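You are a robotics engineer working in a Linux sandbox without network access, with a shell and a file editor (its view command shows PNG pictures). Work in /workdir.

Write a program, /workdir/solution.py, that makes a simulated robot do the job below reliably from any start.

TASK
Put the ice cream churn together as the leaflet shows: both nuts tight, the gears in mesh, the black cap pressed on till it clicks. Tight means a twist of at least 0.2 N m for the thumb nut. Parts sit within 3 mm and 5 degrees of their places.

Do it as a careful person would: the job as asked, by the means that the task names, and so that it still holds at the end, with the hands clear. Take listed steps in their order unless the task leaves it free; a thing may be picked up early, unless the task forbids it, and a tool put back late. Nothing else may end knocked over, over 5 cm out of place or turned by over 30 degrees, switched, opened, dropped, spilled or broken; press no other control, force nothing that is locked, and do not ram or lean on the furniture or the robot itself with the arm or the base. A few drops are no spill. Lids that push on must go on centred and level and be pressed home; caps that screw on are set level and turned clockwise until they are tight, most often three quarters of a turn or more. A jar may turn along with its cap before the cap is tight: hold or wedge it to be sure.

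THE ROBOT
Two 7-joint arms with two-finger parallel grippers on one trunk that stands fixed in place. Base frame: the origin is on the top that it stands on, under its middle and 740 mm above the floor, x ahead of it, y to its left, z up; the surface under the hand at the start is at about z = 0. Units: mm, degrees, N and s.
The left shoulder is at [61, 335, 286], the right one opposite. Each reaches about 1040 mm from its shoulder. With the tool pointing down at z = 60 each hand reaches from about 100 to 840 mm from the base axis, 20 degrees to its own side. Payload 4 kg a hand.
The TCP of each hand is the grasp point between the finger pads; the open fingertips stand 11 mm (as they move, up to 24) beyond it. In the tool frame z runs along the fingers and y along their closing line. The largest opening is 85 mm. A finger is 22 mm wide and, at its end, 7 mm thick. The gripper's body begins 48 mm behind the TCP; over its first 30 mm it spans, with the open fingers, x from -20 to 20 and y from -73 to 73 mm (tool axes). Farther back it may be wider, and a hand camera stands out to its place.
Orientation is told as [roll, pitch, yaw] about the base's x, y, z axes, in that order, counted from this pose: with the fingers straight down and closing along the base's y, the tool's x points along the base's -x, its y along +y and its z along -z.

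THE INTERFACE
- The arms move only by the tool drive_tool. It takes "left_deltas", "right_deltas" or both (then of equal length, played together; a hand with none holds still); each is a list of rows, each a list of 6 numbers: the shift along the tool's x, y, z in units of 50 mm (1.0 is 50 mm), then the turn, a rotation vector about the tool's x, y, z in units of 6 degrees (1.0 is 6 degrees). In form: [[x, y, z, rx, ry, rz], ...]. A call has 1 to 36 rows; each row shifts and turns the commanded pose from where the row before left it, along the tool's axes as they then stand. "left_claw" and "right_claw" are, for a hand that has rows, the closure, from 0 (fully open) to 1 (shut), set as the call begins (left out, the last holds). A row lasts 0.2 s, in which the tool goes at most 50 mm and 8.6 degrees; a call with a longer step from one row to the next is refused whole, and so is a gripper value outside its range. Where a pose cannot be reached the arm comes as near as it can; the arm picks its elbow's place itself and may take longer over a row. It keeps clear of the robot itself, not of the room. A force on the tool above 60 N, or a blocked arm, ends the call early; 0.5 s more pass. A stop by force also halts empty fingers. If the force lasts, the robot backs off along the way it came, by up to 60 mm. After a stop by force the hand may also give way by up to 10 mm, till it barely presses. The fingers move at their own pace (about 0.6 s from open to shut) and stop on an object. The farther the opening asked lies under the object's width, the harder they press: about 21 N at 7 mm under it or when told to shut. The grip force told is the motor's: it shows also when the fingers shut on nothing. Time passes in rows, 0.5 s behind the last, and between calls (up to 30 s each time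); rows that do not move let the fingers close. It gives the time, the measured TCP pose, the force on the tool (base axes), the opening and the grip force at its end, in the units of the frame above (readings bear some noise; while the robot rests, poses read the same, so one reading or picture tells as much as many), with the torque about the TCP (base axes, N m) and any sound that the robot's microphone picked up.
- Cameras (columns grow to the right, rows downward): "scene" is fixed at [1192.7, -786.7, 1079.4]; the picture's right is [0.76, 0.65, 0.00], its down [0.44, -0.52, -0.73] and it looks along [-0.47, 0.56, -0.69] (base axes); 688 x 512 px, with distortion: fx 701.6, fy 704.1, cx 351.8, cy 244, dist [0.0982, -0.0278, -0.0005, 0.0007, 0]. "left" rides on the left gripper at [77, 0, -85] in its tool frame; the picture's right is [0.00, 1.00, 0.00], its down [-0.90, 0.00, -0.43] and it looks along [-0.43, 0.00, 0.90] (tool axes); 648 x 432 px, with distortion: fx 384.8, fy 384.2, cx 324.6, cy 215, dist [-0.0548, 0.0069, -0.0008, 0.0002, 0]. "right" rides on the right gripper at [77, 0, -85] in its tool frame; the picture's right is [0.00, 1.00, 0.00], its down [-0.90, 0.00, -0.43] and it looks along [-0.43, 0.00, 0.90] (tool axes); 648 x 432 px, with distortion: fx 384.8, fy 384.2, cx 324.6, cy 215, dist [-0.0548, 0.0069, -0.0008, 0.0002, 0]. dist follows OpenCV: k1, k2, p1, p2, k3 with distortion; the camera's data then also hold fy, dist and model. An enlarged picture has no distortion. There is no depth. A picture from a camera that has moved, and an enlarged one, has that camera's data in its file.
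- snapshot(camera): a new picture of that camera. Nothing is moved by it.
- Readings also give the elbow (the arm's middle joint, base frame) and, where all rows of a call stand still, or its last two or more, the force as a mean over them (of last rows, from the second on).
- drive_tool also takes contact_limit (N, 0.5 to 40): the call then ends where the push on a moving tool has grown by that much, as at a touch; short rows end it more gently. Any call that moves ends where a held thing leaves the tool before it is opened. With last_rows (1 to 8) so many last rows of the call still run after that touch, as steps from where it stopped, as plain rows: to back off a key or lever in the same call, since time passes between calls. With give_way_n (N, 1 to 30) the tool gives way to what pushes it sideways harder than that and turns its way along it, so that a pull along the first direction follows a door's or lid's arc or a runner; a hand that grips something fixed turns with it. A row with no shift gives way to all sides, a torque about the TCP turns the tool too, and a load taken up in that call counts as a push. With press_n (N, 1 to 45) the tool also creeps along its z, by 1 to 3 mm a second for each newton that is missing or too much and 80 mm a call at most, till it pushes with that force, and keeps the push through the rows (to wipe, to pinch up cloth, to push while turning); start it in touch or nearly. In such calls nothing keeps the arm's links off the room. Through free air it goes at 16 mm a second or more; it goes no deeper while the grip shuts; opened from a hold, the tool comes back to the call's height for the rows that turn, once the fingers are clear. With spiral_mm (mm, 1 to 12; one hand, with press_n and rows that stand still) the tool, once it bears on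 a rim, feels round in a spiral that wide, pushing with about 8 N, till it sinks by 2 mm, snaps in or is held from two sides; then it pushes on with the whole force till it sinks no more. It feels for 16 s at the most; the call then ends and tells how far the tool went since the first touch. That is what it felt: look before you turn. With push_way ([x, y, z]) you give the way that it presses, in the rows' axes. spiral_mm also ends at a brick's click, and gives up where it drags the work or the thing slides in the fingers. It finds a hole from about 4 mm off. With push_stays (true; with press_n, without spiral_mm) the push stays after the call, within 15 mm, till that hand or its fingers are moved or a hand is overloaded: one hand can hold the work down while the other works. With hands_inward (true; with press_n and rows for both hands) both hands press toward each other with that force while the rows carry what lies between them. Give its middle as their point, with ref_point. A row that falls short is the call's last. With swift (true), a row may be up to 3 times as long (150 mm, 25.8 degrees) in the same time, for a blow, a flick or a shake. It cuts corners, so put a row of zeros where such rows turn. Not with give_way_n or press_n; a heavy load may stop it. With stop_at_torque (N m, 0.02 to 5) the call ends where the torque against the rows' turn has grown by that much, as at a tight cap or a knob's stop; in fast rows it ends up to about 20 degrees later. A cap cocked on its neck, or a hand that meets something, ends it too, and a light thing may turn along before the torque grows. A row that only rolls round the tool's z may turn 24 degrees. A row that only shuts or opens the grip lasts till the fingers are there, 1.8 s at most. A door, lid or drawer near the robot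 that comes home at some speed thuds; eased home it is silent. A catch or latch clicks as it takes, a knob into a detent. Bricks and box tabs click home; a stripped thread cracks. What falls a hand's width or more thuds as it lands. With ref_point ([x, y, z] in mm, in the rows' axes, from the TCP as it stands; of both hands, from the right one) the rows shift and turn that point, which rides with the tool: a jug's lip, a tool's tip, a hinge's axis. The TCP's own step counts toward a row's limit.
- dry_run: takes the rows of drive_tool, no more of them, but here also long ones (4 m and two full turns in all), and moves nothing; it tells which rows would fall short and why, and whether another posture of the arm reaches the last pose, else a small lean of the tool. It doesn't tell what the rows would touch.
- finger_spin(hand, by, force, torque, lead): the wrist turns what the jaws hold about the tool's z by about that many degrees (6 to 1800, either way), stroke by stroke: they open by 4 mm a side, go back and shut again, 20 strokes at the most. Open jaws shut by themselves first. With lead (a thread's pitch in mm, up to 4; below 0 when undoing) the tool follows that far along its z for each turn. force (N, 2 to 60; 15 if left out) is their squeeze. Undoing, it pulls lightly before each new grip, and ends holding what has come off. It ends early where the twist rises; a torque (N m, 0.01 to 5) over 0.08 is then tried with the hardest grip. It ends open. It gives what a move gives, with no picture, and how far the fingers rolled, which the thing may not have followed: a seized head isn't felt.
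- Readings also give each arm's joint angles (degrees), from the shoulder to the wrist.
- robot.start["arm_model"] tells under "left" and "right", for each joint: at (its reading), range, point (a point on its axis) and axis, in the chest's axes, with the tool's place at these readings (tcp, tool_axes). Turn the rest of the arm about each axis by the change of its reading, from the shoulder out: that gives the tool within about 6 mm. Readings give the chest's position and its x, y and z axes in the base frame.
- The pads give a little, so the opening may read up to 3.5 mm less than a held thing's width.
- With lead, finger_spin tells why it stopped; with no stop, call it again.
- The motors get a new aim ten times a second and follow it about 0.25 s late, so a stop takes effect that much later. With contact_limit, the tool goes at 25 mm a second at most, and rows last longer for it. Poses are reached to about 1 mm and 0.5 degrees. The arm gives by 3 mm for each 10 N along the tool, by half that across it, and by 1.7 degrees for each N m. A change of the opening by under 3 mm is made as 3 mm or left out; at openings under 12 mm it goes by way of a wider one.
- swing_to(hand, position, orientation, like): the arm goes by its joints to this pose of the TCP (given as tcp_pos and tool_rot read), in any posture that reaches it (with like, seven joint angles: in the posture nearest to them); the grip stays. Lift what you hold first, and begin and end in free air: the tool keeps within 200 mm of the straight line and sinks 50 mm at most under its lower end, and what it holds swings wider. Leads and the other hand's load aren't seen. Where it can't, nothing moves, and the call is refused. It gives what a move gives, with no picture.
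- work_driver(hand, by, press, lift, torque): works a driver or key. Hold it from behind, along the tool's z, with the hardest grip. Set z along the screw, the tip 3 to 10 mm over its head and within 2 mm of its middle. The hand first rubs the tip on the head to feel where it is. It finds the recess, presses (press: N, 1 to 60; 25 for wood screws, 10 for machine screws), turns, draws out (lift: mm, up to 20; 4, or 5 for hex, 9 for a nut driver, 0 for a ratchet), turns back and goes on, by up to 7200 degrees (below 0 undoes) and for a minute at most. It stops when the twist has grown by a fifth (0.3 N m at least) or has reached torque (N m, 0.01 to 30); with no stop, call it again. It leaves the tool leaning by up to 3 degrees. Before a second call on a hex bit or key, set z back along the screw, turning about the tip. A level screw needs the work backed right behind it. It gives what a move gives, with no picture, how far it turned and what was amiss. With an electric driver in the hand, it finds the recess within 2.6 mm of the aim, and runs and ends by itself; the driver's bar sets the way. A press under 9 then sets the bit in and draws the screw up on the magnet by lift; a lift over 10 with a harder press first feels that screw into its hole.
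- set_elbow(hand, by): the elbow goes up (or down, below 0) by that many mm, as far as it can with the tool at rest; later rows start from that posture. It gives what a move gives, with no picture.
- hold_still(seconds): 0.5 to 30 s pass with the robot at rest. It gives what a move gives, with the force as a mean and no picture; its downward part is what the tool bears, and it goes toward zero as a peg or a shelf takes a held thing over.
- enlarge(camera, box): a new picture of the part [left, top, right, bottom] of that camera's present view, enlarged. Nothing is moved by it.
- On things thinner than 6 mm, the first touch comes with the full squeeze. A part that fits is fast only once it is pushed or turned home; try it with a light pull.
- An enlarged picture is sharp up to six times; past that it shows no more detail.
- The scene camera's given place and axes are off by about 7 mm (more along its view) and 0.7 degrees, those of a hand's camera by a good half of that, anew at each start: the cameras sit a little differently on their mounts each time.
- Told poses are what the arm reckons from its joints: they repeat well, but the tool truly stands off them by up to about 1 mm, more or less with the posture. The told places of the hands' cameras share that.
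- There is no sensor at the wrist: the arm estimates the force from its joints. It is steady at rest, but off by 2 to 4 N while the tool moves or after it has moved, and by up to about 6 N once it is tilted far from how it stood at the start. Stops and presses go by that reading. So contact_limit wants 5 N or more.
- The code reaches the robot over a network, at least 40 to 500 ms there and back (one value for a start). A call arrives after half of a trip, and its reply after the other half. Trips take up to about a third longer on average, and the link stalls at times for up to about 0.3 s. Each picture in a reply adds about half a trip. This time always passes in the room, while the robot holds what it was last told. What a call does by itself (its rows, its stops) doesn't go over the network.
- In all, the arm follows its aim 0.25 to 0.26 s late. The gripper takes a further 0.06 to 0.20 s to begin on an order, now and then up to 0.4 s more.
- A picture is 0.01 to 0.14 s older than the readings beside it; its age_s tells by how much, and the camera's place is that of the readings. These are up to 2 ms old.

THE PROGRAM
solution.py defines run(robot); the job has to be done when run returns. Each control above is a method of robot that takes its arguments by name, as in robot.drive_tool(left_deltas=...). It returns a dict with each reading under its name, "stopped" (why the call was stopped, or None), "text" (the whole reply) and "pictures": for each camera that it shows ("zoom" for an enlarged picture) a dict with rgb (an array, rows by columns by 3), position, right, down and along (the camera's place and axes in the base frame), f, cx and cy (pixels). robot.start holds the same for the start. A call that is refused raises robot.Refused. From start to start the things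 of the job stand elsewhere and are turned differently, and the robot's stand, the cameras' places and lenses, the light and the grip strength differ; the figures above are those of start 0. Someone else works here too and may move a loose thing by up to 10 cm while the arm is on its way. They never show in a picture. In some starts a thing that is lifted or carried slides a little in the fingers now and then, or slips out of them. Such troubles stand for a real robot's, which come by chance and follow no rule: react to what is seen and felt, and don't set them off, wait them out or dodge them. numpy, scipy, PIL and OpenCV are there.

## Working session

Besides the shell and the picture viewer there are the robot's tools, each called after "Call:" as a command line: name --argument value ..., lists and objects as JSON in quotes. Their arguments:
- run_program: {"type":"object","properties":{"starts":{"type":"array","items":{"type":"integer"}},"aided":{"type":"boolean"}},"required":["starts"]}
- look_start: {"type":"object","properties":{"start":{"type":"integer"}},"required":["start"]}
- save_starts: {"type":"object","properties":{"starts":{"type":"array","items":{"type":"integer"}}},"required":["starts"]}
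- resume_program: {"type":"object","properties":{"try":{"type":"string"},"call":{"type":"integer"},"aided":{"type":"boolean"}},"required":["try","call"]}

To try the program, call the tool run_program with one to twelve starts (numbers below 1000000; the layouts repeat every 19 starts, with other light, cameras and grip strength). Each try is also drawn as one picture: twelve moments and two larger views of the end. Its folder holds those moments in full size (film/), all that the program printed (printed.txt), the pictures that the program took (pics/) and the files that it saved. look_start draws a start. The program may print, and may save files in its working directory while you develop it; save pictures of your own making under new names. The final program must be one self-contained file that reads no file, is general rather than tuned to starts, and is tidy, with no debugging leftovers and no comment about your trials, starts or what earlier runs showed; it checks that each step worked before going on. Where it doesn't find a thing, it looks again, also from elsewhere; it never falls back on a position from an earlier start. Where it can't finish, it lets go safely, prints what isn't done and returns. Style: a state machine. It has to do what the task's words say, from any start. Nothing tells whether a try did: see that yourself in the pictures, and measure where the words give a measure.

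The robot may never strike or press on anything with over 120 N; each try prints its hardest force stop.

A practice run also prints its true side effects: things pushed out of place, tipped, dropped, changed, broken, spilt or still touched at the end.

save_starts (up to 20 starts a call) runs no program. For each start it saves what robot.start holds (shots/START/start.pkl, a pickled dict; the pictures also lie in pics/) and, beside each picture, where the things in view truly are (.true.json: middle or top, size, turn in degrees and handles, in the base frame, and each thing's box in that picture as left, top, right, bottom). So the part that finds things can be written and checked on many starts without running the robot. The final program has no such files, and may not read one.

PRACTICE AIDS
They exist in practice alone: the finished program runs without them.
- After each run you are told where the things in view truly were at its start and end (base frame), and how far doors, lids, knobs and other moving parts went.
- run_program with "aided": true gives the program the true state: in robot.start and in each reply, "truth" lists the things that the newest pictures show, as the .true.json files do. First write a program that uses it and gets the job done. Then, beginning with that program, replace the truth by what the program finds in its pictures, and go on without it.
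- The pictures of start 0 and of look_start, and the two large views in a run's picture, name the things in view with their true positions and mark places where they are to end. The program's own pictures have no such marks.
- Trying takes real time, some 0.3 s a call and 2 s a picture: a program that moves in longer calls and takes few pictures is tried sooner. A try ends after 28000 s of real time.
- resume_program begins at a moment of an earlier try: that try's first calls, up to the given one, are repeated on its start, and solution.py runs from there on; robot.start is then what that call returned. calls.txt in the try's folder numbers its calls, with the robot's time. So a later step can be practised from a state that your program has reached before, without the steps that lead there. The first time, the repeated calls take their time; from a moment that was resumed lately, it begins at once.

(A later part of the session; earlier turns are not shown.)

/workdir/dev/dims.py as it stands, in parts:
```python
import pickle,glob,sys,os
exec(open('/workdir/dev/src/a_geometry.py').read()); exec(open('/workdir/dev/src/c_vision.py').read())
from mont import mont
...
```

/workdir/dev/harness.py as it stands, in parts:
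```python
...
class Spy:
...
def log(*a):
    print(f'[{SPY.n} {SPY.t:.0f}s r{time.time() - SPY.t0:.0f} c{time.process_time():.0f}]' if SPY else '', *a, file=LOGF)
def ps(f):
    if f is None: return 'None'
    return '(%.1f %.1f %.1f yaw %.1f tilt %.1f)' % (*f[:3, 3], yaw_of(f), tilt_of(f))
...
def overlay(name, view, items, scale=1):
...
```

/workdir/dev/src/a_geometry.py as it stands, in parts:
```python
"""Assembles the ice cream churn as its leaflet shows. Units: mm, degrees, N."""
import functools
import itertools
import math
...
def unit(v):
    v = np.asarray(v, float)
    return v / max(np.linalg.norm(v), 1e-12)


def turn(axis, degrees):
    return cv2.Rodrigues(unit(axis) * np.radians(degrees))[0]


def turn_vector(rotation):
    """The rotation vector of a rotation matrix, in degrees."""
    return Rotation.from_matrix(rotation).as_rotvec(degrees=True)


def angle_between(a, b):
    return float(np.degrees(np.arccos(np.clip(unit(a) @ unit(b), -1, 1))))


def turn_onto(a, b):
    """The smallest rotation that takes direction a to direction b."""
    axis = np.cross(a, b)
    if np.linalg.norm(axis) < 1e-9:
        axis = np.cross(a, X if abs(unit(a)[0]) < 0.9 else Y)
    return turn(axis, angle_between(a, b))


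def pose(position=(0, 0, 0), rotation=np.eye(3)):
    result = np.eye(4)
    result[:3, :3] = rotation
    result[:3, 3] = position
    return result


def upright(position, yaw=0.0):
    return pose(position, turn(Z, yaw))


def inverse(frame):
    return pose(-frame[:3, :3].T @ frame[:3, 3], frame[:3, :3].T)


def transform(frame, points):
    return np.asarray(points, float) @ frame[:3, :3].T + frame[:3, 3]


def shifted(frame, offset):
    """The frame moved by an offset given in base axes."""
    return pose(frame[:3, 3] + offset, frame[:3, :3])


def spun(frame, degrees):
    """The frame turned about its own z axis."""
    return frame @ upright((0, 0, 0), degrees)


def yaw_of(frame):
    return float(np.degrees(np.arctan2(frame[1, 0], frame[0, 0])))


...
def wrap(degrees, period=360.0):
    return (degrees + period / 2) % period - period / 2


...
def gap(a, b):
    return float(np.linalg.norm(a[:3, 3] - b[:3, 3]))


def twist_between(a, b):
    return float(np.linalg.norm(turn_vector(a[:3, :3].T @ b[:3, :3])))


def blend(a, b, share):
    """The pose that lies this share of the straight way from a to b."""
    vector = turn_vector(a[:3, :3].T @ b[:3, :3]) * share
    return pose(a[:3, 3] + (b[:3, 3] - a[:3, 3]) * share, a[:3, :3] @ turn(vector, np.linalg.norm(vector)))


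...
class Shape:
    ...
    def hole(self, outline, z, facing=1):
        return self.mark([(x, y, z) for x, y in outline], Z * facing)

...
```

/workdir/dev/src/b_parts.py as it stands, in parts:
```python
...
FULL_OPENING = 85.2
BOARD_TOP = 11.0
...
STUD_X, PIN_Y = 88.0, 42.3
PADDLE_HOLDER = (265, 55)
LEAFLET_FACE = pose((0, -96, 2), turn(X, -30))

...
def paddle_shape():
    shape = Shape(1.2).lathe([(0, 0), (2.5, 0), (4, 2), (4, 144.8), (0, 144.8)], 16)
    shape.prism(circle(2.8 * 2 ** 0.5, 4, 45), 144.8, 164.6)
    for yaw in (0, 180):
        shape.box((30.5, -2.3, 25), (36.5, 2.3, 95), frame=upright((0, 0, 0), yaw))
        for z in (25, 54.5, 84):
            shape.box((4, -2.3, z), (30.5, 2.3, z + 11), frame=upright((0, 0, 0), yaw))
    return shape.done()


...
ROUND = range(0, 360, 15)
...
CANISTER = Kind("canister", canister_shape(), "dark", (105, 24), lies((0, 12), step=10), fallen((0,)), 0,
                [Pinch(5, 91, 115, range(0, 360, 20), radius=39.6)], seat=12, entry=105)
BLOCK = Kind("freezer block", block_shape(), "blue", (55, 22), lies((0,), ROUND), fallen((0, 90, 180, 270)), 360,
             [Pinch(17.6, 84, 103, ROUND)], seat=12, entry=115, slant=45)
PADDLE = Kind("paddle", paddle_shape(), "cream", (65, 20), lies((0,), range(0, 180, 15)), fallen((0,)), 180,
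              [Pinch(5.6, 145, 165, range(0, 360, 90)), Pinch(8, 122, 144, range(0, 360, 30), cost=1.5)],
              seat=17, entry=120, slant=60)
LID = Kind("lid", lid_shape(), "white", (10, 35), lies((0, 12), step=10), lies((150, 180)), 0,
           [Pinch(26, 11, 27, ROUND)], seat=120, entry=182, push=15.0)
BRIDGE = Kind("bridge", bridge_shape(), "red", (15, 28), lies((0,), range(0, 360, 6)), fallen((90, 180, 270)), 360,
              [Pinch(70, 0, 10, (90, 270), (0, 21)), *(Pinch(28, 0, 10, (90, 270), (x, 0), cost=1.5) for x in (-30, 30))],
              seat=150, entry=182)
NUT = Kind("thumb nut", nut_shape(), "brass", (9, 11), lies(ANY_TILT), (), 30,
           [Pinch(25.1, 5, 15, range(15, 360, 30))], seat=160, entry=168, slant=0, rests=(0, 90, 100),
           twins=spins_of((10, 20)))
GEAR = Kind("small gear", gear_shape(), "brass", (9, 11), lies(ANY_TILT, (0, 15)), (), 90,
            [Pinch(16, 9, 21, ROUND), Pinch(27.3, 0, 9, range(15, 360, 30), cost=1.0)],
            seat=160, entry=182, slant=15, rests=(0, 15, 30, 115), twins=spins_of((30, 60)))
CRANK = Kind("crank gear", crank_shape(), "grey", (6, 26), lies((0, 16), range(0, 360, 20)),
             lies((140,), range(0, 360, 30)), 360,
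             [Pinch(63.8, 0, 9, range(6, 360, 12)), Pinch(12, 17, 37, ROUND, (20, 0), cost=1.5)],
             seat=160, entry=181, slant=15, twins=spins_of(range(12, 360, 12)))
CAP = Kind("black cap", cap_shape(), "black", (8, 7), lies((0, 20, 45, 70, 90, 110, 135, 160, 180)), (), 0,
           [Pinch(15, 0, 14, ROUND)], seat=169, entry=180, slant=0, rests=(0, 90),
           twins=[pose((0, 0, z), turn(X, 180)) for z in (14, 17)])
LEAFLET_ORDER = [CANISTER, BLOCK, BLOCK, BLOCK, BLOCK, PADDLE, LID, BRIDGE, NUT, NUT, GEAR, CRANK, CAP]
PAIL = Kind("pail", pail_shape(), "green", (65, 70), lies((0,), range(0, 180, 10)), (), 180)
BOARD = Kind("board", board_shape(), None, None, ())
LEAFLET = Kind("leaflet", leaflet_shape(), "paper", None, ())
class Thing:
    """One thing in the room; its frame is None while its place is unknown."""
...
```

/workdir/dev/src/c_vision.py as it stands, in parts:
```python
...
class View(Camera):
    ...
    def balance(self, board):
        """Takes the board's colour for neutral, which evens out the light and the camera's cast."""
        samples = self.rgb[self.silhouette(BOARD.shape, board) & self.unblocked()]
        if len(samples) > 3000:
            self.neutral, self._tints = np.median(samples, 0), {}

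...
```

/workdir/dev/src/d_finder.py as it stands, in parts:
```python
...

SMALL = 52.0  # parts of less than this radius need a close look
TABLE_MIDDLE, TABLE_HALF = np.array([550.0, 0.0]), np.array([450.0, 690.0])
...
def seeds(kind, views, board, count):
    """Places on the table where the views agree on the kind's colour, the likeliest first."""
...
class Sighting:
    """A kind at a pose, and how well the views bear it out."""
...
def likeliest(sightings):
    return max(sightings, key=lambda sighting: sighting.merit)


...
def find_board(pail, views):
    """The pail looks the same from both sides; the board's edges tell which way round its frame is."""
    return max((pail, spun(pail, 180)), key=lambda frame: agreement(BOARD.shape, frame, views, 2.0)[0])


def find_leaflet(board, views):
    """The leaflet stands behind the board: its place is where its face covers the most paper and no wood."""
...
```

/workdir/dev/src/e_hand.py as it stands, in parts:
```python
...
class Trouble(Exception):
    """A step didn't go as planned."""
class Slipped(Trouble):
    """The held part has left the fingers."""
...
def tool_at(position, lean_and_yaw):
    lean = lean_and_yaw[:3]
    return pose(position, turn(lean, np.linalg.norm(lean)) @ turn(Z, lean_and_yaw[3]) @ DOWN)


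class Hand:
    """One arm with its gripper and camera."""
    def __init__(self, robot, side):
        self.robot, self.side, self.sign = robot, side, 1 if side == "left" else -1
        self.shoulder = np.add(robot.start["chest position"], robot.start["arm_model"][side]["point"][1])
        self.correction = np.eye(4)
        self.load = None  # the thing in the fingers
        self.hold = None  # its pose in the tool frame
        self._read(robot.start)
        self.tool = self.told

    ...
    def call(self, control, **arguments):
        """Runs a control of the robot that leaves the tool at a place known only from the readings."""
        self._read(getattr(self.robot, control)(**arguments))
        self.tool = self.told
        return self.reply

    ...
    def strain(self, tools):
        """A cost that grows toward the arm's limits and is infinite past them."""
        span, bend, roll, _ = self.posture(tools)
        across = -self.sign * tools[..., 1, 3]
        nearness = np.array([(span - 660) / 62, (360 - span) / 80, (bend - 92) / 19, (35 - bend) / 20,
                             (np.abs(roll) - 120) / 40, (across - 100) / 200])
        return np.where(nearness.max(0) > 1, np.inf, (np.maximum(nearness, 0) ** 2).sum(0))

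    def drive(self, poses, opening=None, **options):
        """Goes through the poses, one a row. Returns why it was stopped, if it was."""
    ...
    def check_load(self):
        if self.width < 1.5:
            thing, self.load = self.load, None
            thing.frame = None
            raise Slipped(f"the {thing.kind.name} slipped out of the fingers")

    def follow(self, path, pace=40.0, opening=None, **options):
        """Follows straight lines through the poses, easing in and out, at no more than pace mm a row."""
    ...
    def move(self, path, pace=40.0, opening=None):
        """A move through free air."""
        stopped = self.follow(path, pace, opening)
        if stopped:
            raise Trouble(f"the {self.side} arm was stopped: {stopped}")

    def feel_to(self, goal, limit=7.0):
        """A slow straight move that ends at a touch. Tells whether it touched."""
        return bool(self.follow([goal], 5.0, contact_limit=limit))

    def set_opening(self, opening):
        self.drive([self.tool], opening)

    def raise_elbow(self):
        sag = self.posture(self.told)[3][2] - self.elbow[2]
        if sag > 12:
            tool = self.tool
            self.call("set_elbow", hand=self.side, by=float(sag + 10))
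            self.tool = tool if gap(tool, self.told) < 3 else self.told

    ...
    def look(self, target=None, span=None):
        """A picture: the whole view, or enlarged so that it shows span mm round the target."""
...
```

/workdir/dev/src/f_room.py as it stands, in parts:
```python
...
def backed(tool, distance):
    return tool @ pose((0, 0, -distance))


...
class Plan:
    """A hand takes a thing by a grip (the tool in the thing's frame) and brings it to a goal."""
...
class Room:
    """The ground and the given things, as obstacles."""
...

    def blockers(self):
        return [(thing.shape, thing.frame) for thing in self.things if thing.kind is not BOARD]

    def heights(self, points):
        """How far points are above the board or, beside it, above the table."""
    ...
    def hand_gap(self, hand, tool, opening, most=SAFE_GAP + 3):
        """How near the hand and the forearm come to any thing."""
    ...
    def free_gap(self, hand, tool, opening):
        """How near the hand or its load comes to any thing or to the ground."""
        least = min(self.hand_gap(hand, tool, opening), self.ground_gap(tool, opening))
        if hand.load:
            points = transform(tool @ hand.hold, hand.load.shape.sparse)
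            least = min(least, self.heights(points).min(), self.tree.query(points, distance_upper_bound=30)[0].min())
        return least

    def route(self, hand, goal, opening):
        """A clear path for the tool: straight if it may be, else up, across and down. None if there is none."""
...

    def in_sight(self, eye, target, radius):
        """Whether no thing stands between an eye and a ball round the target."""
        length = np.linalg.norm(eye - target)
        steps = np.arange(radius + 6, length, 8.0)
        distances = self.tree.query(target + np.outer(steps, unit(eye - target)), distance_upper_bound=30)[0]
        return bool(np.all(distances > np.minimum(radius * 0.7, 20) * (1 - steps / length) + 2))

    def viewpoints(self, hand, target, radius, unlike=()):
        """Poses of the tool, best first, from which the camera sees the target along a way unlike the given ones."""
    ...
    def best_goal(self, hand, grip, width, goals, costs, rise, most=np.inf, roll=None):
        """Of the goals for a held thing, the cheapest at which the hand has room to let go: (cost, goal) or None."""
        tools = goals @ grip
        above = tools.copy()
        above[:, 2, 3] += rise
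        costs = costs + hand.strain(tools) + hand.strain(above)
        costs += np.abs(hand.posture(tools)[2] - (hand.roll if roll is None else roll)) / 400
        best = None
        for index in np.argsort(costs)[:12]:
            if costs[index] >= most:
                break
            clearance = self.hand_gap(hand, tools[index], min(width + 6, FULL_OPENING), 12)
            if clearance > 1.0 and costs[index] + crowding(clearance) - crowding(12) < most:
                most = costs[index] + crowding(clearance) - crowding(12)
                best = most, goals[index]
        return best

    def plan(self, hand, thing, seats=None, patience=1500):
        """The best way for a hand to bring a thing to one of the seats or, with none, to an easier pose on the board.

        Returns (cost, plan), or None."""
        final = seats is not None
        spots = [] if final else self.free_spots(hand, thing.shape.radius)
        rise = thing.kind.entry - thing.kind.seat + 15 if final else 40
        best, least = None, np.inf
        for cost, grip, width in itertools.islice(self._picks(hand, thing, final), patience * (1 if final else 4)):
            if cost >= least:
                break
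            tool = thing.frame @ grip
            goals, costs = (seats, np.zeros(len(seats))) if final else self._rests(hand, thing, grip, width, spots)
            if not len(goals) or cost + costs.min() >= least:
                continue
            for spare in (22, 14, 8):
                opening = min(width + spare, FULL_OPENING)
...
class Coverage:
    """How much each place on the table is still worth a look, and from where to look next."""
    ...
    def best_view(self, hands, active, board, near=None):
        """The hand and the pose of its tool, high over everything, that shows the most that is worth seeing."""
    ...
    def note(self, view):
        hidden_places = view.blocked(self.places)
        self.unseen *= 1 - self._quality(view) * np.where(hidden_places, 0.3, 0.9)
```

```bash
cd /workdir/dev; sed -i 's/^SMALL = 52.0 /SMALL = 40.0 /' src/d_finder.py
python3 - <<'E'
p='/workdir/dev/src/f_room.py'; s=open(p).read()
s=s.replace('''    def plan(self, hand, thing, seats=None, patience=1500):''','''    def plan(self, hand, thing, seats, least=np.inf):''')
s=s.replace('''        Returns (cost, plan), or None."""''','''        Returns (cost, plan), or None if there is no way that costs less than least."""''')
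s=s.replace("        best, least = None, np.inf\n","        best = None\n").replace("patience * (1 if final else 4)","1000 if final else 5000")
s=s.replace('''    def blockers(self):
        return [(thing.shape, thing.frame) for thing in self.things if thing.kind is not BOARD]

''','')
open(p,'w').write(s)
E
cat > src/g_job.py <<'E'


# ---------------------------------------------------------------- the job

LOOKOUT = 380.0
STAND_OFF = 45.0
NUT_TORQUE = 0.3
FIND_ORDER = [BLOCK, BRIDGE, CANISTER, PADDLE, LID, CRANK, NUT, GEAR, CAP]


def levelled(frame):
    return pose(frame[:3, 3], turn_onto(frame[:3, 2], Z) @ frame[:3, :3])


def raised(frame, height):
    return shifted(frame, (0, 0, height))


class Job:
    """The state machine: each state is a method that returns the next state, or None at the end."""

    def __init__(self, robot):
        self.robot = robot
        self.hands = [Hand(robot, side) for side in ("left", "right")]
        self.hand = self.hands[0]  # the one at work; the other waits at the side
        self.pail, self.board, self.leaflet = Thing(PAIL), Thing(BOARD), Thing(LEAFLET)
        self.parts = [Thing(kind) for kind in LEAFLET_ORDER]
        self.plan = None
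        self.last_seen = None  # where a lost part was
        self.setbacks = self.regrasps = 0  # since a part last went home

    def run(self):
        state = self.get_ready
        while state:
            try:
                state = state()
            except (Trouble, self.robot.Refused) as trouble:
                print(f"{state.__name__}: {trouble}")
                self.setbacks += 1
                state = self.recover if self.setbacks <= 8 else self.give_up if state != self.give_up else None
        undone = [part.kind.name for part in self.parts if not part.home]
        print("Not done: " + ", ".join(undone) if undone else "The churn is put together.")

    # ---- what is known

    def known(self, *but):
        things = [self.pail, self.board, self.leaflet, *self.parts]
        return [thing for thing in things if thing.frame is not None and thing not in (*but, self.hand.load)]

    def room(self, *but):
        return Room(self.known(*but), self.board.frame)

    def part(self, kind):
        return next(part for part in self.parts if part.kind is kind)

    def staged(self, views, *but):
        """Tells the views what may stand in their way, other than the given things."""
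        things = [(thing.shape, thing.frame) for thing in self.known(self.board, *but)]
        for view in views:
            load = [(self.hand.load.shape, view.tool @ self.hand.hold)] if self.hand.load else []
            view.blockers = [view.fingers, *load, *things]
        return views

    def lose(self, thing):
        self.last_seen, thing.frame, thing.home = thing.middle(), None, False

    def seats(self, kind):
        """The poses in which a part of this kind would be home."""
        axis = levelled(self.pail.frame)
        if kind is BLOCK:
            seats = [spun(axis, yaw) @ pose((62, 0, 0)) for yaw in range(45, 360, 90)]
        elif kind is BRIDGE:
            seats = [axis]
        elif kind is NUT:
            seats = [axis @ upright((x, 0, 0), yaw) for x in (STUD_X, -STUD_X) for yaw in ROUND]
        elif kind is GEAR:
            paddle = self.part(PADDLE).frame
            seats = [upright(transform(paddle, (0, 0, PADDLE_LENGTH)), yaw_of(paddle) + yaw) for yaw in range(0, 360, 90)]
        elif kind in (CRANK, CAP):
            pin = transform(self.part(BRIDGE).frame, (0, PIN_Y, 10))
            gear = self.part(GEAR).frame
            line = np.degrees(np.arctan2(*(pin - gear[:3, 3])[1::-1]))
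            in_mesh = line + 186 - wrap(yaw_of(gear) - line, 30) * 12 / 30
            seats = [upright(pin, in_mesh + yaw) for yaw in range(0, 360, 12)]
        elif kind is CANISTER:
            seats = [spun(axis, yaw) for yaw in ROUND]
        else:
            seats = [upright(self.part(CANISTER).frame[:3, 3], yaw) for yaw in ROUND]
        taken = [part.frame for part in self.parts if part.kind is kind and part.home]
        seats = [raised(seat, axis[2, 3] + kind.seat - seat[2, 3]) for seat in seats]
        return np.array([seat for seat in seats if all(gap(seat, other) > 20 for other in taken)])

    def nearest_seat(self, kind, frame):
        return min(self.seats(kind), key=lambda seat: gap(seat, frame) + 0.3 * twist_between(seat, frame))

    # ---- moving about

    def go(self, tool, opening=None, *but):
        hand = self.hand
        path = self.room(*but).route(hand, tool, opening or 0)
        if path is None:
            raise Trouble(f"no clear way for the {hand.side} arm")
        hand.move(path, 30.0 if hand.load else 46.0, opening)
        hand.raise_elbow()

    def park(self):
        self.go(tool_at((400, self.hand.sign * 560, LOOKOUT), np.array([0, 0, 0, -self.hand.sign * 90])))

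    def use(self, hand):
        if hand is not self.hand:
            self.park()
            self.hand = hand

    def calibrate(self):
        """Calibrates the working hand's camera if it isn't yet, over another background if need be."""
        hand = self.hand
        for attempt in range(4):
            if hand.calibrated:
                return
            if attempt:
                self.go(shifted(hand.tool, (0, -hand.sign * 70, 0)))
            hand.calibrated = hand.calibrate() > 0.6 - 0.1 * attempt

    def wide_view(self, coverage):
        hand, tool = coverage.best_view(self.hands, self.hand, self.board.frame, self.last_seen)
        self.use(hand)
        self.go(tool, 0.0 if hand.calibrated else None)
        self.calibrate()
        if hand.width > 3:
            hand.set_opening(0)
        view = self.staged([hand.look()])[0]
        coverage.note(view)
        return view

    def close_views(self, place, radius, *but):
        """Two enlarged pictures of a place from different sides."""
        self.use(min(self.hands, key=lambda hand: np.linalg.norm(hand.shoulder - place) + 150 * (hand is not self.hand)))
        self.calibrate()
        views = []
        for _ in range(2):
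            ways = [place - view.eye for view in views]
            for tool in itertools.islice(self.room(*but).viewpoints(self.hand, place, radius, ways), 5):
                if self.room().route(self.hand, tool, FULL_OPENING):
                    self.go(tool, FULL_OPENING)
                    views.append(self.hand.look(place, 2 * radius + 45))
                    break
        return self.staged(views, *but)

    # ---- finding

    def find_pail(self, views):
        self.staged(views, self.pail)
        sightings = [recognise(PAIL, seed, views, 45, PAIL.usual, (BOARD_TOP,)) for seed in seeds(PAIL, views, None, 2)]
        if sightings and likeliest(sightings).match > 0.4:
            self.pail.frame = track(PAIL, levelled(likeliest(sightings).frame), views, (3, 3, 0.5), (0.1, 0.1, 2)).frame
            if self.board.frame is None:
                self.board.frame = find_board(self.pail.frame, self.staged(views))
            if abs(wrap(yaw_of(self.pail.frame) - yaw_of(self.board.frame))) > 90:
                self.pail.frame = spun(self.pail.frame, 180)

    def find_part(self, kind, views, tried):
        """Looks for one more part of a kind. Tells whether it found a missing part."""
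        places = seeds(kind, self.staged(views), self.board.frame, 6)
        if kind is PADDLE:
            places.insert(0, transform(self.board.frame, (*PADDLE_HOLDER, 70)))
        if kind.shape.radius > SMALL:
            for lies_tried in (kind.usual, kind.unusual):
                for place in places[:3]:
                    sighting = recognise(kind, place, views, 0.25 * kind.shape.radius + 16, lies_tried)
                    if sighting.match > 0.46 and sighting.length > 3 * kind.shape.radius and self.adopt(sighting):
                        return True
            return False
        for place in [p for p in places[:3] if all(np.linalg.norm(p - old) > 15 for old in tried[kind.tint])][:2]:
            tried[kind.tint].append(place)
            close = self.close_views(place, kind.shape.radius + 8)
            if close:
                alike = [other for other in FIND_ORDER if other.tint == kind.tint]
                sighting = likeliest(recognise(other, place, close, 0.3 * kind.shape.radius + 7, other.usual) for other in alike)
                if sighting.match < 0.38 and kind.unusual:
                    sighting = recognise(kind, place, close, 20, kind.unusual)
                if sighting.match > 0.38 and self.adopt(sighting):
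                    return True
        return False

    def adopt(self, sighting):
        """Gives a sighting to a part whose place is unknown, unless it shows a known part again."""
        middle = transform(sighting.frame, sighting.kind.shape.middle)
        same = [part for part in self.parts if part.kind is sighting.kind]
        if any(part.frame is not None and np.linalg.norm(part.middle() - middle) < 14 for part in same):
            return False
        for part in same:
            if part.frame is None:
                part.frame = sighting.frame
                return True
        return False

    def check_neighbours(self):
        """Looks at the loose parts below the hand. Tells whether they all still lie where they did."""
        view, in_place = self.hand.look(), True
        self.staged([view])
        view.balance(self.board.frame)
        for part in self.parts:
            near = part.frame is not None and np.linalg.norm((part.middle() - view.tool[:3, 3])[:2]) < 220
            if near and not part.home and part is not self.hand.load and is_gone(part, self.staged([view], part)[0]):
                print(f"The {part.kind.name} has been moved.")
                self.lose(part)
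                in_place = False
        return in_place

    # ---- states: finding and planning

    def get_ready(self):
        for self.hand in self.hands[::-1]:
            self.hand.move([raised(self.hand.tool, max(LOOKOUT - self.hand.tool[2, 3], 1))])
        self.hand = self.hands[1]
        self.use(self.hands[0])
        return self.survey

    def survey(self):
        """Looks over the table from one place after another until every part is found."""
        coverage, views, tried = Coverage(), [], collections.defaultdict(list)
        first_time = self.leaflet.frame is None
        for count in range(1, 15):
            views.append(self.wide_view(coverage))
            if self.pail.frame is None or (first_time and count == 5):
                self.find_pail(views)
            if self.pail.frame is None or count < (5 if first_time else 2):
                continue
            for view in self.staged(views):
                view.balance(self.board.frame)
            if self.leaflet.frame is None:
                self.last_seen = transform(self.board.frame, (0, 260, 0))
                views.append(self.wide_view(coverage))
                views[-1].balance(self.board.frame)
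                self.leaflet.frame, self.last_seen = find_leaflet(self.board.frame, views), None
            for kind in FIND_ORDER:
                while any(part.kind is kind and part.frame is None for part in self.parts) and self.find_part(kind, views, tried):
                    pass
            due = [part for part in self.parts if not part.home][0]
            if all(part.frame is not None for part in self.parts) or (count >= 9 and due.frame is not None):
                self.last_seen = None
                return self.choose
        self.setbacks += 3
        raise Trouble("not every part could be found")

    def choose(self):
        """Plans the leaflet's next step: straight to the seat if a hand can, else by way of the board."""
        waiting = [part for part in self.parts if not part.home]
        if not waiting:
            return self.finish
        due = [part for part in waiting if part.kind is waiting[0].kind and part.frame is not None]
        if not due or self.pail.frame is None:
            return self.survey
        self.plan, least = None, 12.0 + 4 * self.regrasps
        for seats in (self.seats(due[0].kind), None):
            for hand, part in itertools.product(sorted(self.hands, key=lambda hand: hand is not self.hand), due):
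                change = 1.5 * (hand is not self.hand)
                found = self.room(part).plan(hand, part, seats, least - change)
                if found:
                    least, self.plan = found[0] + change, found[1]
            if self.plan:
                return self.approach
            least = np.inf
            if self.regrasps > 6:
                break
        self.lose(due[0])
        raise Trouble(f"no hand can take the {due[0].kind.name}")

    # ---- states: taking a part

    def approach(self):
        plan, part = self.plan, self.plan.thing
        self.use(plan.hand)
        self.calibrate()
        hand, before = self.hand, backed(part.frame @ plan.grip, STAND_OFF)
        path = self.room().route(hand, before, plan.opening)
        if path is None:
            raise Trouble(f"no clear way to the {part.kind.name}")
        hand.move(path[:-1], 46.0, plan.opening)
        hand.raise_elbow()
        if not self.check_neighbours():
            return self.survey
        hand.move([before], 30.0)
        view = hand.look(part.middle(), 2 * part.shape.radius + 30)
        sighting = track(part.kind, part.frame, self.staged([view], part), (2, 2, 0.5), (1, 1, 2), 8)
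        if sighting.match < 0.35:
            self.lose(part)
            raise Trouble(f"the {part.kind.name} isn't where it was")
        moved, part.frame = gap(part.frame, sighting.frame), sighting.frame
        return self.choose if moved > 6 else self.grasp

    def grasp(self):
        plan, hand, part = self.plan, self.hand, self.plan.thing
        tool = part.frame @ plan.grip
        if hand.feel_to(tool, via=backed(tool, STAND_OFF - 15)) and gap(hand.tool, tool) > 2.5:
            self.lose(part)
            raise Trouble(f"the fingers met something on the way to the {part.kind.name}")
        hand.set_opening(0)
        if not max(plan.width - 5, 0.6) < hand.width < plan.width + 3:
            hand.set_opening(plan.opening)
            self.lose(part)
            raise Trouble(f"the fingers didn't close on the {part.kind.name} as they should")
        hand.load, hand.hold = part, inverse(plan.grip) @ inverse(part.frame) @ part.frame
        hand.move([raised(hand.tool, 35)], 12.0)
        return self.carry

    def measure_hold(self):
        hand = self.hand
        kind = hand.load.kind
        view = hand.look(transform(hand.tool @ hand.hold, kind.shape.middle), 2 * kind.shape.radius + 24)
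        sighting = track_held(kind, hand.hold, view)
        if sighting.match > 0.3:
            hand.hold = inverse(view.tool) @ sighting.frame
        return sighting.match > 0.3

    def carry(self):
        plan, hand, kind = self.plan, self.hand, self.plan.thing.kind
        self.measure_hold()
        rise = kind.entry - kind.seat + 15 if plan.final else 40
        self.go(raised(plan.goal, rise) @ inverse(hand.hold))
        return self.align if plan.final else self.set_down

    def set_down(self):
        """Sets the part down on the board, to take it anew."""
        plan, hand, part = self.plan, self.hand, self.plan.thing
        self.measure_hold()
        tool = plan.goal @ inverse(hand.hold)
        hand.feel_to(raised(tool, -3), via=raised(tool, 15))
        self.release()
        self.regrasps += 1
        close = self.close_views(part.middle(), part.shape.radius + 10, part)
        sighting = recognise(part.kind, part.middle(), close, 14, part.kind.usual)
        part.frame = sighting.frame
        if sighting.match < 0.38:
            self.lose(part)
        return self.choose

    def release(self):
        """Lets go of the part and draws the hand back."""
        hand, part = self.hand, self.hand.load
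        part.frame, hand.load = hand.tool @ hand.hold, None
        hand.set_opening(min(hand.width + 10, FULL_OPENING))
        hand.move([backed(hand.tool, 32)], 15.0)

    # ---- states: putting a part in

    def guides(self, kind):
        """What to measure before a part goes in: each thing, the point and span to look at, and how far off it may be."""
        pail = self.pail, (0, 0, 100), 230, (3, 3, 1), (0.1, 0.1, 1.5)
        canister = self.part(CANISTER), (0, 0, 115), 130, (2, 2, 1), (0.2, 0.2, 0.1)
        leaning = self.part(PADDLE), (0, 0, PADDLE_LENGTH - 15), 70, (3, 3, 0.5), (2, 2, 5)
        paddle = self.part(PADDLE), (0, 0, PADDLE_LENGTH - 8), 40, (1.5, 1.5, 0.5), (0.2, 0.2, 8)
        bridge = self.part(BRIDGE), (0, 15, 10), 200, (2, 2, 1), (0.2, 0.2, 1.5)
        gear = self.part(GEAR), (0, 0, 10), 50, (1.5, 1.5, 0.7), (0.5, 0.5, 5)
        return {CANISTER: [pail], BLOCK: [pail], PADDLE: [canister], LID: [canister, leaning], BRIDGE: [pail, paddle],
                NUT: [pail], GEAR: [paddle], CRANK: [bridge, gear], CAP: [bridge]}[kind]

    def align(self):
        """Measures the held part and what takes it with one camera, from beside and from straight above."""
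        plan, hand, kind = self.plan, self.hand, self.plan.thing.kind
        above, guides = hand.tool, self.guides(kind)
        views = [[] for _ in guides]
        for tool in (self.room().aside(hand, above, min(kind.shape.radius + 15, 60)), above):
            hand.move([tool], 20.0)
            for (thing, point, span, _, _), seen in zip(guides, views):
                seen.append(hand.look(transform(thing.frame, point), span))
        if not self.measure_hold():
            raise Trouble(f"the {kind.name} can't be made out in the fingers")
        for (thing, _, _, shift, swivel), seen in zip(guides, views):
            sighting = track(thing.kind, thing.frame, self.staged(seen, thing), shift, swivel, 6)
            if sighting.match < 0.3:
                raise Trouble(f"the {thing.kind.name} isn't where it was")
            thing.frame = sighting.frame
        plan.goal = self.nearest_seat(kind, plan.goal)
        return self.insert

    def height_left(self):
        return (self.hand.tool @ self.hand.hold)[2, 3] - self.plan.goal[2, 3]

    def insert(self):
        plan, hand, kind = self.plan, self.hand, self.plan.thing.kind
        seated = plan.goal @ inverse(hand.hold)
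        entry = raised(seated, kind.entry - kind.seat)
        if kind in (LID, BRIDGE):
            top = transform(self.part(PADDLE).frame, (0, 0, PADDLE_LENGTH))
            entry = shifted(seated, top - plan.goal[:3, 3])
        hand.move([raised(entry, 6)], 8.0)
        if kind in (LID, BRIDGE) and hand.feel_to(raised(entry, -7)):
            hand.press(-Z, 5.0, 3.0)
        hand.feel_to(raised(seated, -2), via=raised(seated, max(self.height_left() - 6, 0)) if kind in (LID, BRIDGE) else None)
        if self.height_left() > 2.0 and kind is not NUT:
            hand.press(-Z, kind.push, 3.0)
        if kind is NUT:
            return self.tighten
        if kind in (LID, CAP):
            hand.press(-Z, kind.push)
        if self.height_left() > 2.5:
            raise Trouble(f"the {kind.name} stays {self.height_left():.1f} mm above its seat")
        self.release()
        return self.verify

    def tighten(self):
        hand, part = self.hand, self.hand.load
        for _ in range(3):
            reply = hand.call("finger_spin", hand=hand.side, by=1800, force=15, torque=NUT_TORQUE, lead=1.0)
            log(reply["text"])
            if reply["stopped"] or "twist" in reply["text"]:
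                break
        self.release()
        return self.verify

    def verify(self):
        """Looks at the part just put in."""
        part = self.plan.thing
        self.hand.set_opening(FULL_OPENING) if self.room().hand_gap(self.hand, self.hand.tool, FULL_OPENING) > 5 else None
        view = self.hand.look(part.middle(), 2 * part.shape.radius + 30)
        sighting = track(part.kind, part.frame, self.staged([view], part), (2, 2, 1), (2, 2, 3), 4)
        part.frame = sighting.frame
        if sighting.match < 0.3 or gap(part.frame, self.plan.goal) > 3:
            raise Trouble(f"the {part.kind.name} isn't home")
        part.home, self.setbacks, self.regrasps = True, 0, 0
        return self.choose

    # ---- states: endings and setbacks

    def recover(self):
        hand = self.hand
        hand.move([raised(hand.tool, 30)], 10.0)
        if hand.load:
            return self.carry
        return self.choose

    def finish(self):
        self.park()

    def give_up(self):
        return None


def run(robot):
    Job(robot).run()
E
python3 - <<'E'
p='/workdir/dev/src/a_geometry.py'; s=open(p).read()
s=s.replace("import functools\n","import collections\nimport functools\n"); open(p,'w').write(s)
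p='/workdir/dev/src/b_parts.py'; s=open(p).read()
s=s.replace("PADDLE_HOLDER = (265, 55)\n","PADDLE_HOLDER, PADDLE_LENGTH = (265, 55), 164.6\n").replace("144.8, 164.6)","144.8, PADDLE_LENGTH)").replace("seat=169, entry=180, slant=0, rests=(0, 90),","seat=169, entry=180, slant=0, rests=(0, 90), push=25.0,"); open(p,'w').write(s)
p='/workdir/dev/src/g_job.py'; s=open(p).read()
s=s.replace("inverse(plan.grip) @ inverse(part.frame) @ part.frame","inverse(plan.grip) if gap(hand.tool, tool) < 0.5 else inverse(hand.tool) @ part.frame"); open(p,'w').write(s)
p='/workdir/dev/src/e_hand.py'; s=open(p).read()
s=s.replace('''        self.correction = np.eye(4)
        self.load''','''        self.correction, self.calibrated = np.eye(4), False
        self.load''')
s=s.replace('''    def feel_to(self, goal, limit=7.0):
        """A slow straight move that ends at a touch. Tells whether it touched."""
        return bool(self.follow([goal], 5.0, contact_limit=limit))
''','''    def feel_to(self, goal, via=None, limit=6.0):
        """A slow move that ends at a touch. Tells whether it touched."""
        return bool(self.follow([goal] if via is None else [via, goal], 5.0, contact_limit=limit))

    def press(self, way, force, search=None):
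        """Pushes along a way given in base axes; with search, it first feels that many mm round for a hole."""
        options = {"spiral_mm": search} if search else {}
        self.drive([self.tool] * 5, press_n=force, push_way=(way @ self.tool[:3, :3]).tolist(), **options)
''')
s=s.replace("if self.width < 1.5:","if self.width < 0.6:")
s=s.replace('''            thing, self.load = self.load, None
            thing.frame = None
            raise Slipped(f"the {thing.kind.name} slipped out of the fingers")''','''            raise Slipped(f"the {self.load.kind.name} slipped out of the fingers")''')
open(p,'w').write(s)
p='/workdir/dev/src/g_job.py'; s=open(p).read()
s=s.replace('''        hand = self.hand
        hand.move([raised(hand.tool, 30)], 10.0)
        if hand.load:''','''        hand = self.hand
        if hand.load and hand.width < 0.6:
            hand.load.frame = hand.tool @ hand.hold
            self.lose(hand.load)
            hand.load = None
        hand.move([raised(hand.tool, 30)], 10.0)
        if hand.load:''')
open(p,'w').write(s)
p='/workdir/dev/src/f_room.py'; s=open(p).read()
s=s.replace('''    def in_sight(''','''    def aside(self, hand, tool, distance):
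        """A pose level with the tool's and that far from it, from which the camera looks past the load."""
        back = -unit(tool[:3, 0] * (1, 1, 0))
        for angle in (180, 130, -130, 90, -90, 0):
            for lift in (0, 20, 45):
                moved = shifted(tool, turn(Z, angle) @ back * distance + (0, 0, lift))
                if np.isfinite(hand.strain(moved)) and all(
                        self.free_gap(hand, blend(tool, moved, share), hand.width) > 7 for share in (0.3, 0.6, 1)):
                    return moved
        return shifted(tool, (0, 0, 30))

    def in_sight(''')
open(p,'w').write(s)
E
cat > trace.py <<'E'


# ---- DEV: tracing, overlays, checkpoints
DEV = json.load(open('/workdir/dev/dev.json'))
os.makedirs('ov', exist_ok=True)
OVN = [0]
def save_ov(tag, views, sighting):
    ims = []
    for v in views[:3]:
        im = overlay(None, v, [(sighting.kind.shape, sighting.frame)])
        ims.append(cv2.resize(im, (648, 432), interpolation=cv2.INTER_AREA))
    OVN[0] += 1
    name = '%03d_%d_%s_%s' % (OVN[0], SPY.n, tag, sighting.kind.name.replace(' ', ''))
    if ims: cv2.imwrite('ov_' + name + '.jpg', np.hstack(ims), [cv2.IMWRITE_JPEG_QUALITY, 85])
    return name
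def diff(a, b):
    return 'd=%s r=%s' % (b[:3, 3] - a[:3, 3], turn_vector(b[:3, :3] @ a[:3, :3].T))
_track, _recognise, _track_held, _is_gone = track, recognise, track_held, is_gone
QUIET = [False]
def track(kind, frame, views, *a, **k):
    s = _track(kind, frame, views, *a, **k)
    if not QUIET[0]: log('TRACK', save_ov('track', views, s), 'match %.2f len %.0f' % (s.match, s.length), ps(s.frame), diff(frame, s.frame))
    return s
def is_gone(thing, view):
    QUIET[0] = True; r = _is_gone(thing, view); QUIET[0] = False
    if r: log('GONE', save_ov('gone', [view], Sighting(thing.kind, thing.frame, [view])))
    return r
def recognise(kind, place, views, *a, **k):
    s = _recognise(kind, place, views, *a, **k)
    log('RECOG', save_ov('recog', views, s) if len(views) <= 2 and s.match > .3 else kind.name, place, 'match %.2f len %.0f merit %.0f' % (s.match, s.length, s.merit), ps(s.frame))
    return s
def track_held(kind, hold, view):
    s = _track_held(kind, hold, view); h = inverse(view.tool) @ s.frame
    log('HELD', save_ov('held', [view], s), 'match %.2f len %.0f' % (s.match, s.length), 'tool axes', diff(hold, h), 'hold', h[:3, 3])
    return s
CK = {}
def snapshot_state(job, name):
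    idx = lambda t: None if t is None else job.parts.index(t)
    p = job.plan
    return dict(state=name, n=SPY.n, things=[(t.frame, t.home) for t in [job.pail, job.board, job.leaflet] + job.parts], hand=job.hands.index(job.hand),
        hands=[dict(correction=h.correction, calibrated=h.calibrated, tool=h.tool, hold=h.hold, load=idx(h.load)) for h in job.hands],
        plan=p and dict(vars(p), hand=job.hands.index(p.hand), thing=idx(p.thing)), last_seen=job.last_seen)
def restore_state(job, c):
    for t, (f, home) in zip([job.pail, job.board, job.leaflet] + job.parts, c['things']): t.frame, t.home = f, home
    job.hand = job.hands[c['hand']]; job.last_seen = c['last_seen']
    for h, d in zip(job.hands, c['hands']):
        vars(h).update(d); h.load = None if d['load'] is None else job.parts[d['load']]
    if c['plan']:
        job.plan = Plan.__new__(Plan); vars(job.plan).update(c['plan'], hand=job.hands[c['plan']['hand']], thing=job.parts[c['plan']['thing']])
STATES = [n for n in 'get_ready survey choose approach grasp carry set_down align insert tighten press_cap mesh verify recover inspect finish give_up put_back'.split() if hasattr(Job, n)]
def wrap_state(name):
    f = getattr(Job, name)
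    def g(self):
        if name == 'get_ready' and DEV.get('resume'):
            C = pickle.load(open(DEV['resume'] + '/ckpt.pkl', 'rb')); c = C[DEV['call']]
            restore_state(self, c); SPY.n = c['n']; log('RESUMED', c['state'])
            return getattr(self, DEV.get('state') or c['state'])
        CK[SPY.n] = snapshot_state(self, name); pickle.dump(CK, open('ckpt.pkl', 'wb'))
        p = self.plan
        log('STATE', name, *(['plan', p.hand.side, p.thing.kind.name, 'final' if p.final else 'REST', 'from', ps(p.thing.frame), 'lean %.0f' % angle_between((p.thing.frame @ p.grip)[:3, 2], -Z), 'grip', p.grip[:3, 3], 'goal', ps(p.goal)] if name == 'approach' else [p.thing.kind.name] if p else []))
        if name == 'choose' and sum(t.home for t in self.parts) >= DEV.get('stop_after', 99): return None
        if self.setbacks > DEV.get('max_setbacks', 99) or SPY.t > DEV.get('max_time', 1e9): log('DEV STOP'); return None
        try: return f(self)
        except (Trouble, self.robot.Refused) as e:
            log('TROUBLE', name, e); raise
        except Exception:
            import traceback; log('CRASH', traceback.format_exc()); print('CRASH', traceback.format_exc()[-400:]); return None
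    g.__name__ = name; setattr(Job, name, g)
for _n in STATES: wrap_state(_n)
def run(robot):
    global SPY
    if DEV.get('resume') and 'arm_model' not in robot.start:
        robot.start['arm_model'] = pickle.load(open('/workdir/shots/0/start.pkl', 'rb'))['arm_model']
    SPY = Spy(robot)
    Job(SPY).run()
    log('END')
E
echo '{"max_setbacks":2,"max_time":1200}' > dev.json; ./build.sh harness.py trace.py; python3 -c "
import ast;ast.parse(open('/workdir/solution.py').read())"; python3 -m pyflakes ../solution.py 2>&1 | head
```

```text
python3.13: No module named pyflakes
```

Call:
run_program --starts '[11,17,4,7]'

```text
start 11: the program ran to its end; ended at 760 s after 360 calls; force stops 0; side effects: ices bridge is still touched; picture: runs/008_start11/film.png
truly, at the start (base frame, mm): steel canister middle [510.0, -420.0, 69.0], turned 1.0 degrees; freezer block middle [605.0, -205.0, 64.0], turned -90.0 degrees; freezer block middle [605.0, -293.0, 64.0], turned 90.0 degrees; freezer block middle [465.0, -215.0, 64.0], turned 90.0 degrees; freezer block middle [398.0, -329.0, 64.0], turned -45.0 degrees; churn paddle middle [445.0, 210.0, 94.0], turned 90.0 degrees; white canister lid middle [646.0, -402.0, 25.0], turned 63.0 degrees; red bridge middle [530.0, 121.0, 36.0], turned 0.0 degrees; small gear middle [665.0, 292.0, 22.0], turned 82.0 degrees; crank gear middle [430.0, 308.0, 31.0], turned 116.0 degrees; thumb nut middle [641.0, 20.0, 19.0], turned -112.0 degrees; thumb nut middle [481.0, 218.0, 19.0], turned -9.0 degrees; pin cap middle [387.0, 107.0, 20.0], turned 126.0 degrees; churn pail middle [500.0, -55.0, 95.0], turned 90.0 degrees; ice cream churn leaflet middle [217.0, -25.0, 133.0], turned 91.0 degrees;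 ice cream churn board middle [530.0, -55.0, 17.0], turned 90.0 degrees
truly, at the end (base frame, mm): steel canister middle [500.0, -56.0, 79.0], turned 47.0 degrees; freezer block middle [541.0, -94.0, 74.0], turned -45.0 degrees; freezer block middle [460.0, -15.0, 74.0], turned 135.0 degrees; freezer block middle [458.0, -95.0, 74.0], turned -135.0 degrees; freezer block middle [540.0, -14.0, 74.0], turned 45.0 degrees; churn paddle middle [501.0, -56.0, 108.0], turned 59.0 degrees; white canister lid middle [501.0, -56.0, 143.0], turned 90.0 degrees; red bridge middle [479.0, -55.0, 222.0], turned 90.0 degrees; small gear middle [665.0, 292.0, 22.0], turned 82.0 degrees; crank gear middle [430.0, 308.0, 31.0], turned 116.0 degrees; thumb nut middle [641.0, 20.0, 19.0], turned -112.0 degrees; thumb nut middle [481.0, 218.0, 19.0], turned -9.0 degrees; churn pail middle [500.0, -55.0, 95.0], turned 90.0 degrees; ice cream churn board middle [530.0, -55.0, 17.0], turned 90.0 degrees; ice cream churn leaflet middle [217.0, -25.0, 133.0], turned 91.0 degrees
carry: the canister slipped out of the fingers
grasp: the canister slipped out of the fingers
verify: the freezer block isn't home
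carry: the freezer block slipped out of the fingers
verify: the freezer block isn't home
verify: the freezer block isn't home
verify: the paddle isn't home
insert: the paddle stays 73.5 mm above its seat
align: the paddle isn't where it was
align: the paddle isn't where it was
align: the paddle isn't where it was
Not done: bridge, thumb nut, thumb nut, small gear, crank gear, black cap

start 17: the program ran to its end; ended at 399 s after 129 calls; force stops 0; side effects: ices block2 is still touched; picture: runs/008_start17/film.png
truly, at the start (base frame, mm): steel canister middle [552.0, -369.0, 69.0], turned 174.0 degrees; freezer block middle [662.0, -180.0, 64.0], turned 75.0 degrees; freezer block middle [655.0, -243.0, 64.0], turned 90.0 degrees; freezer block middle [454.0, -142.0, 64.0], turned -95.0 degrees; freezer block middle [515.0, -233.0, 64.0], turned -90.0 degrees; churn paddle middle [495.0, 260.0, 94.0], turned 90.0 degrees; white canister lid middle [678.0, -338.0, 25.0], turned -149.0 degrees; red bridge middle [580.0, 171.0, 36.0], turned 0.0 degrees; small gear middle [431.0, 227.0, 22.0], turned -148.0 degrees; crank gear middle [495.0, 370.0, 31.0], turned -79.0 degrees; thumb nut middle [722.0, 165.0, 19.0], turned -133.0 degrees; thumb nut middle [528.0, 249.0, 19.0], turned 84.0 degrees; pin cap middle [437.0, 291.0, 20.0], turned 67.0 degrees; churn pail middle [550.0, -5.0, 95.0], turned 90.0 degrees; ice cream churn leaflet middle [250.0, 16.0, 133.0], turned 78.0 degrees; ice cream churn board middle [580.0, -5.0, 17.0], turned 90.0 degrees
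truly, at the end (base frame, mm): steel canister middle [550.0, -4.0, 79.0], turned -158.0 degrees; freezer block middle [662.0, -180.0, 64.0], turned 75.0 degrees; freezer block middle [510.0, -46.0, 74.0], turned -135.0 degrees; freezer block middle [508.0, -45.0, 179.0], turned -136.0 degrees; freezer block middle [591.0, -44.0, 74.0], turned -45.0 degrees; churn paddle middle [495.0, 260.0, 94.0], turned 90.0 degrees; white canister lid middle [678.0, -338.0, 25.0], turned -149.0 degrees; red bridge middle [580.0, 171.0, 36.0], turned 0.0 degrees; small gear middle [431.0, 227.0, 22.0], turned -148.0 degrees; crank gear middle [495.0, 370.0, 31.0], turned -79.0 degrees; thumb nut middle [722.0, 165.0, 19.0], turned -133.0 degrees; thumb nut middle [528.0, 249.0, 19.0], turned 84.0 degrees; pin cap middle [437.0, 291.0, 20.0], turned 67.0 degrees; churn pail middle [550.0, -5.0, 95.0], turned 90.0 degrees; ice cream churn board middle [580.0, -5.0, 17.0], turned 90.0 degrees; ice cream churn leaflet middle [250.0, 16.0, 133.0], turned 78.0 degrees
verify: the freezer block isn't home
verify: the freezer block isn't home
insert: the freezer block stays 104.8 mm above its seat
Not done: freezer block, freezer block, freezer block, freezer block, paddle, lid, bridge, thumb nut, thumb nut, small gear, crank gear, black cap

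start 4: the program ran to its end; ended at 520 s after 217 calls; force stops 0; side effects: none; picture: runs/008_start4/film.png
truly, at the start (base frame, mm): steel canister middle [499.0, -451.0, 69.0], turned -73.0 degrees; freezer block middle [655.0, -205.0, 64.0], turned -90.0 degrees; freezer block middle [655.0, -293.0, 64.0], turned 90.0 degrees; freezer block middle [515.0, -215.0, 64.0], turned 90.0 degrees; freezer block middle [442.0, -314.0, 64.0], turned 101.0 degrees; churn paddle middle [495.0, 210.0, 94.0], turned 90.0 degrees; white canister lid middle [659.0, -450.0, 25.0], turned -41.0 degrees; red bridge middle [580.0, 121.0, 36.0], turned 0.0 degrees; small gear middle [664.0, 314.0, 22.0], turned -41.0 degrees; crank gear middle [710.0, -21.0, 31.0], turned 40.0 degrees; thumb nut middle [762.0, 217.0, 8.0], turned -112.0 degrees; thumb nut middle [725.0, 119.0, 19.0], turned 157.0 degrees; pin cap middle [456.0, 331.0, 20.0], turned -139.0 degrees; churn pail middle [550.0, -55.0, 95.0], turned 90.0 degrees; ice cream churn leaflet middle [257.0, -40.0, 133.0], turned 80.0 degrees; ice cream churn board middle [580.0, -55.0, 17.0], turned 90.0 degrees
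truly, at the end (base frame, mm): steel canister middle [551.0, -55.0, 79.0], turned -45.0 degrees; freezer block middle [591.0, -95.0, 74.0], turned -45.0 degrees; freezer block middle [509.0, -95.0, 74.0], turned -135.0 degrees; freezer block middle [590.0, -16.0, 74.0], turned 45.0 degrees; freezer block middle [510.0, -15.0, 74.0], turned 135.0 degrees; churn paddle middle [551.0, -55.0, 108.0], turned 61.0 degrees; white canister lid middle [551.0, -55.0, 143.0], turned 7.0 degrees; red bridge middle [580.0, 121.0, 36.0], turned 0.0 degrees; small gear middle [664.0, 314.0, 22.0], turned -41.0 degrees; crank gear middle [710.0, -21.0, 31.0], turned 40.0 degrees; thumb nut middle [762.0, 217.0, 8.0], turned -112.0 degrees; thumb nut middle [725.0, 119.0, 19.0], turned 156.0 degrees; pin cap middle [456.0, 331.0, 20.0], turned -139.0 degrees; churn pail middle [550.0, -55.0, 95.0], turned 90.0 degrees; ice cream churn board middle [580.0, -55.0, 17.0], turned 90.0 degrees; ice cream churn leaflet middle [257.0, -40.0, 133.0], turned 80.0 degrees
verify: the freezer block isn't home
approach: no clear way to the bridge
approach: no clear way to the bridge
approach: no clear way to the bridge
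Not done: bridge, thumb nut, thumb nut, small gear, crank gear, black cap

start 7: the program ran to its end; ended at 336 s after 127 calls; force stops 0; side effects: ices block3 is still touched; picture: runs/008_start7/film.png
truly, at the start (base frame, mm): steel canister middle [478.0, -265.0, 69.0], turned -144.0 degrees; freezer block middle [685.0, -36.0, 64.0], turned 155.0 degrees; freezer block middle [655.0, -143.0, 64.0], turned 90.0 degrees; freezer block middle [500.0, -51.0, 64.0], turned -95.0 degrees; freezer block middle [444.0, -162.0, 64.0], turned -80.0 degrees; churn paddle middle [495.0, 360.0, 94.0], turned 90.0 degrees; white canister lid middle [721.0, -295.0, 21.0], turned 28.0 degrees; red bridge middle [580.0, 271.0, 36.0], turned 0.0 degrees; small gear middle [724.0, 353.0, 22.0], turned -176.0 degrees; crank gear middle [435.0, 440.0, 31.0], turned -84.0 degrees; thumb nut middle [677.0, 162.0, 19.0], turned 91.0 degrees; thumb nut middle [585.0, 342.0, 19.0], turned -44.0 degrees; pin cap middle [708.0, 266.0, 20.0], turned 22.0 degrees; churn pail middle [550.0, 95.0, 95.0], turned 90.0 degrees; ice cream churn board middle [580.0, 95.0, 17.0], turned 90.0 degrees; ice cream churn leaflet middle [247.0, 89.0, 133.0], turned 86.0 degrees
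truly, at the end (base frame, mm): steel canister middle [550.0, 96.0, 79.0], turned -128.0 degrees; freezer block middle [685.0, -36.0, 64.0], turned 155.0 degrees; freezer block middle [655.0, -143.0, 64.0], turned 90.0 degrees; freezer block middle [509.0, 54.0, 74.0], turned -135.0 degrees; freezer block middle [511.0, 53.0, 179.0], turned -134.0 degrees; churn paddle middle [495.0, 360.0, 94.0], turned 90.0 degrees; white canister lid middle [721.0, -295.0, 21.0], turned 28.0 degrees; red bridge middle [580.0, 271.0, 36.0], turned 0.0 degrees; small gear middle [724.0, 353.0, 22.0], turned -176.0 degrees; crank gear middle [435.0, 440.0, 31.0], turned -84.0 degrees; thumb nut middle [677.0, 162.0, 19.0], turned 91.0 degrees; thumb nut middle [585.0, 342.0, 19.0], turned -44.0 degrees; pin cap middle [708.0, 266.0, 20.0], turned 22.0 degrees; churn pail middle [550.0, 95.0, 95.0], turned 90.0 degrees; ice cream churn board middle [580.0, 95.0, 17.0], turned 90.0 degrees; ice cream churn leaflet middle [247.0, 89.0, 133.0], turned 86.0 degrees
The canister has been moved.
verify: the freezer block isn't home
insert: the freezer block stays 102.9 mm above its seat
insert: the freezer block stays 102.9 mm above its seat
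Not done: freezer block, freezer block, freezer block, freezer block, paddle, lid, bridge, thumb nut, thumb nut, small gear, crank gear, black cap
```

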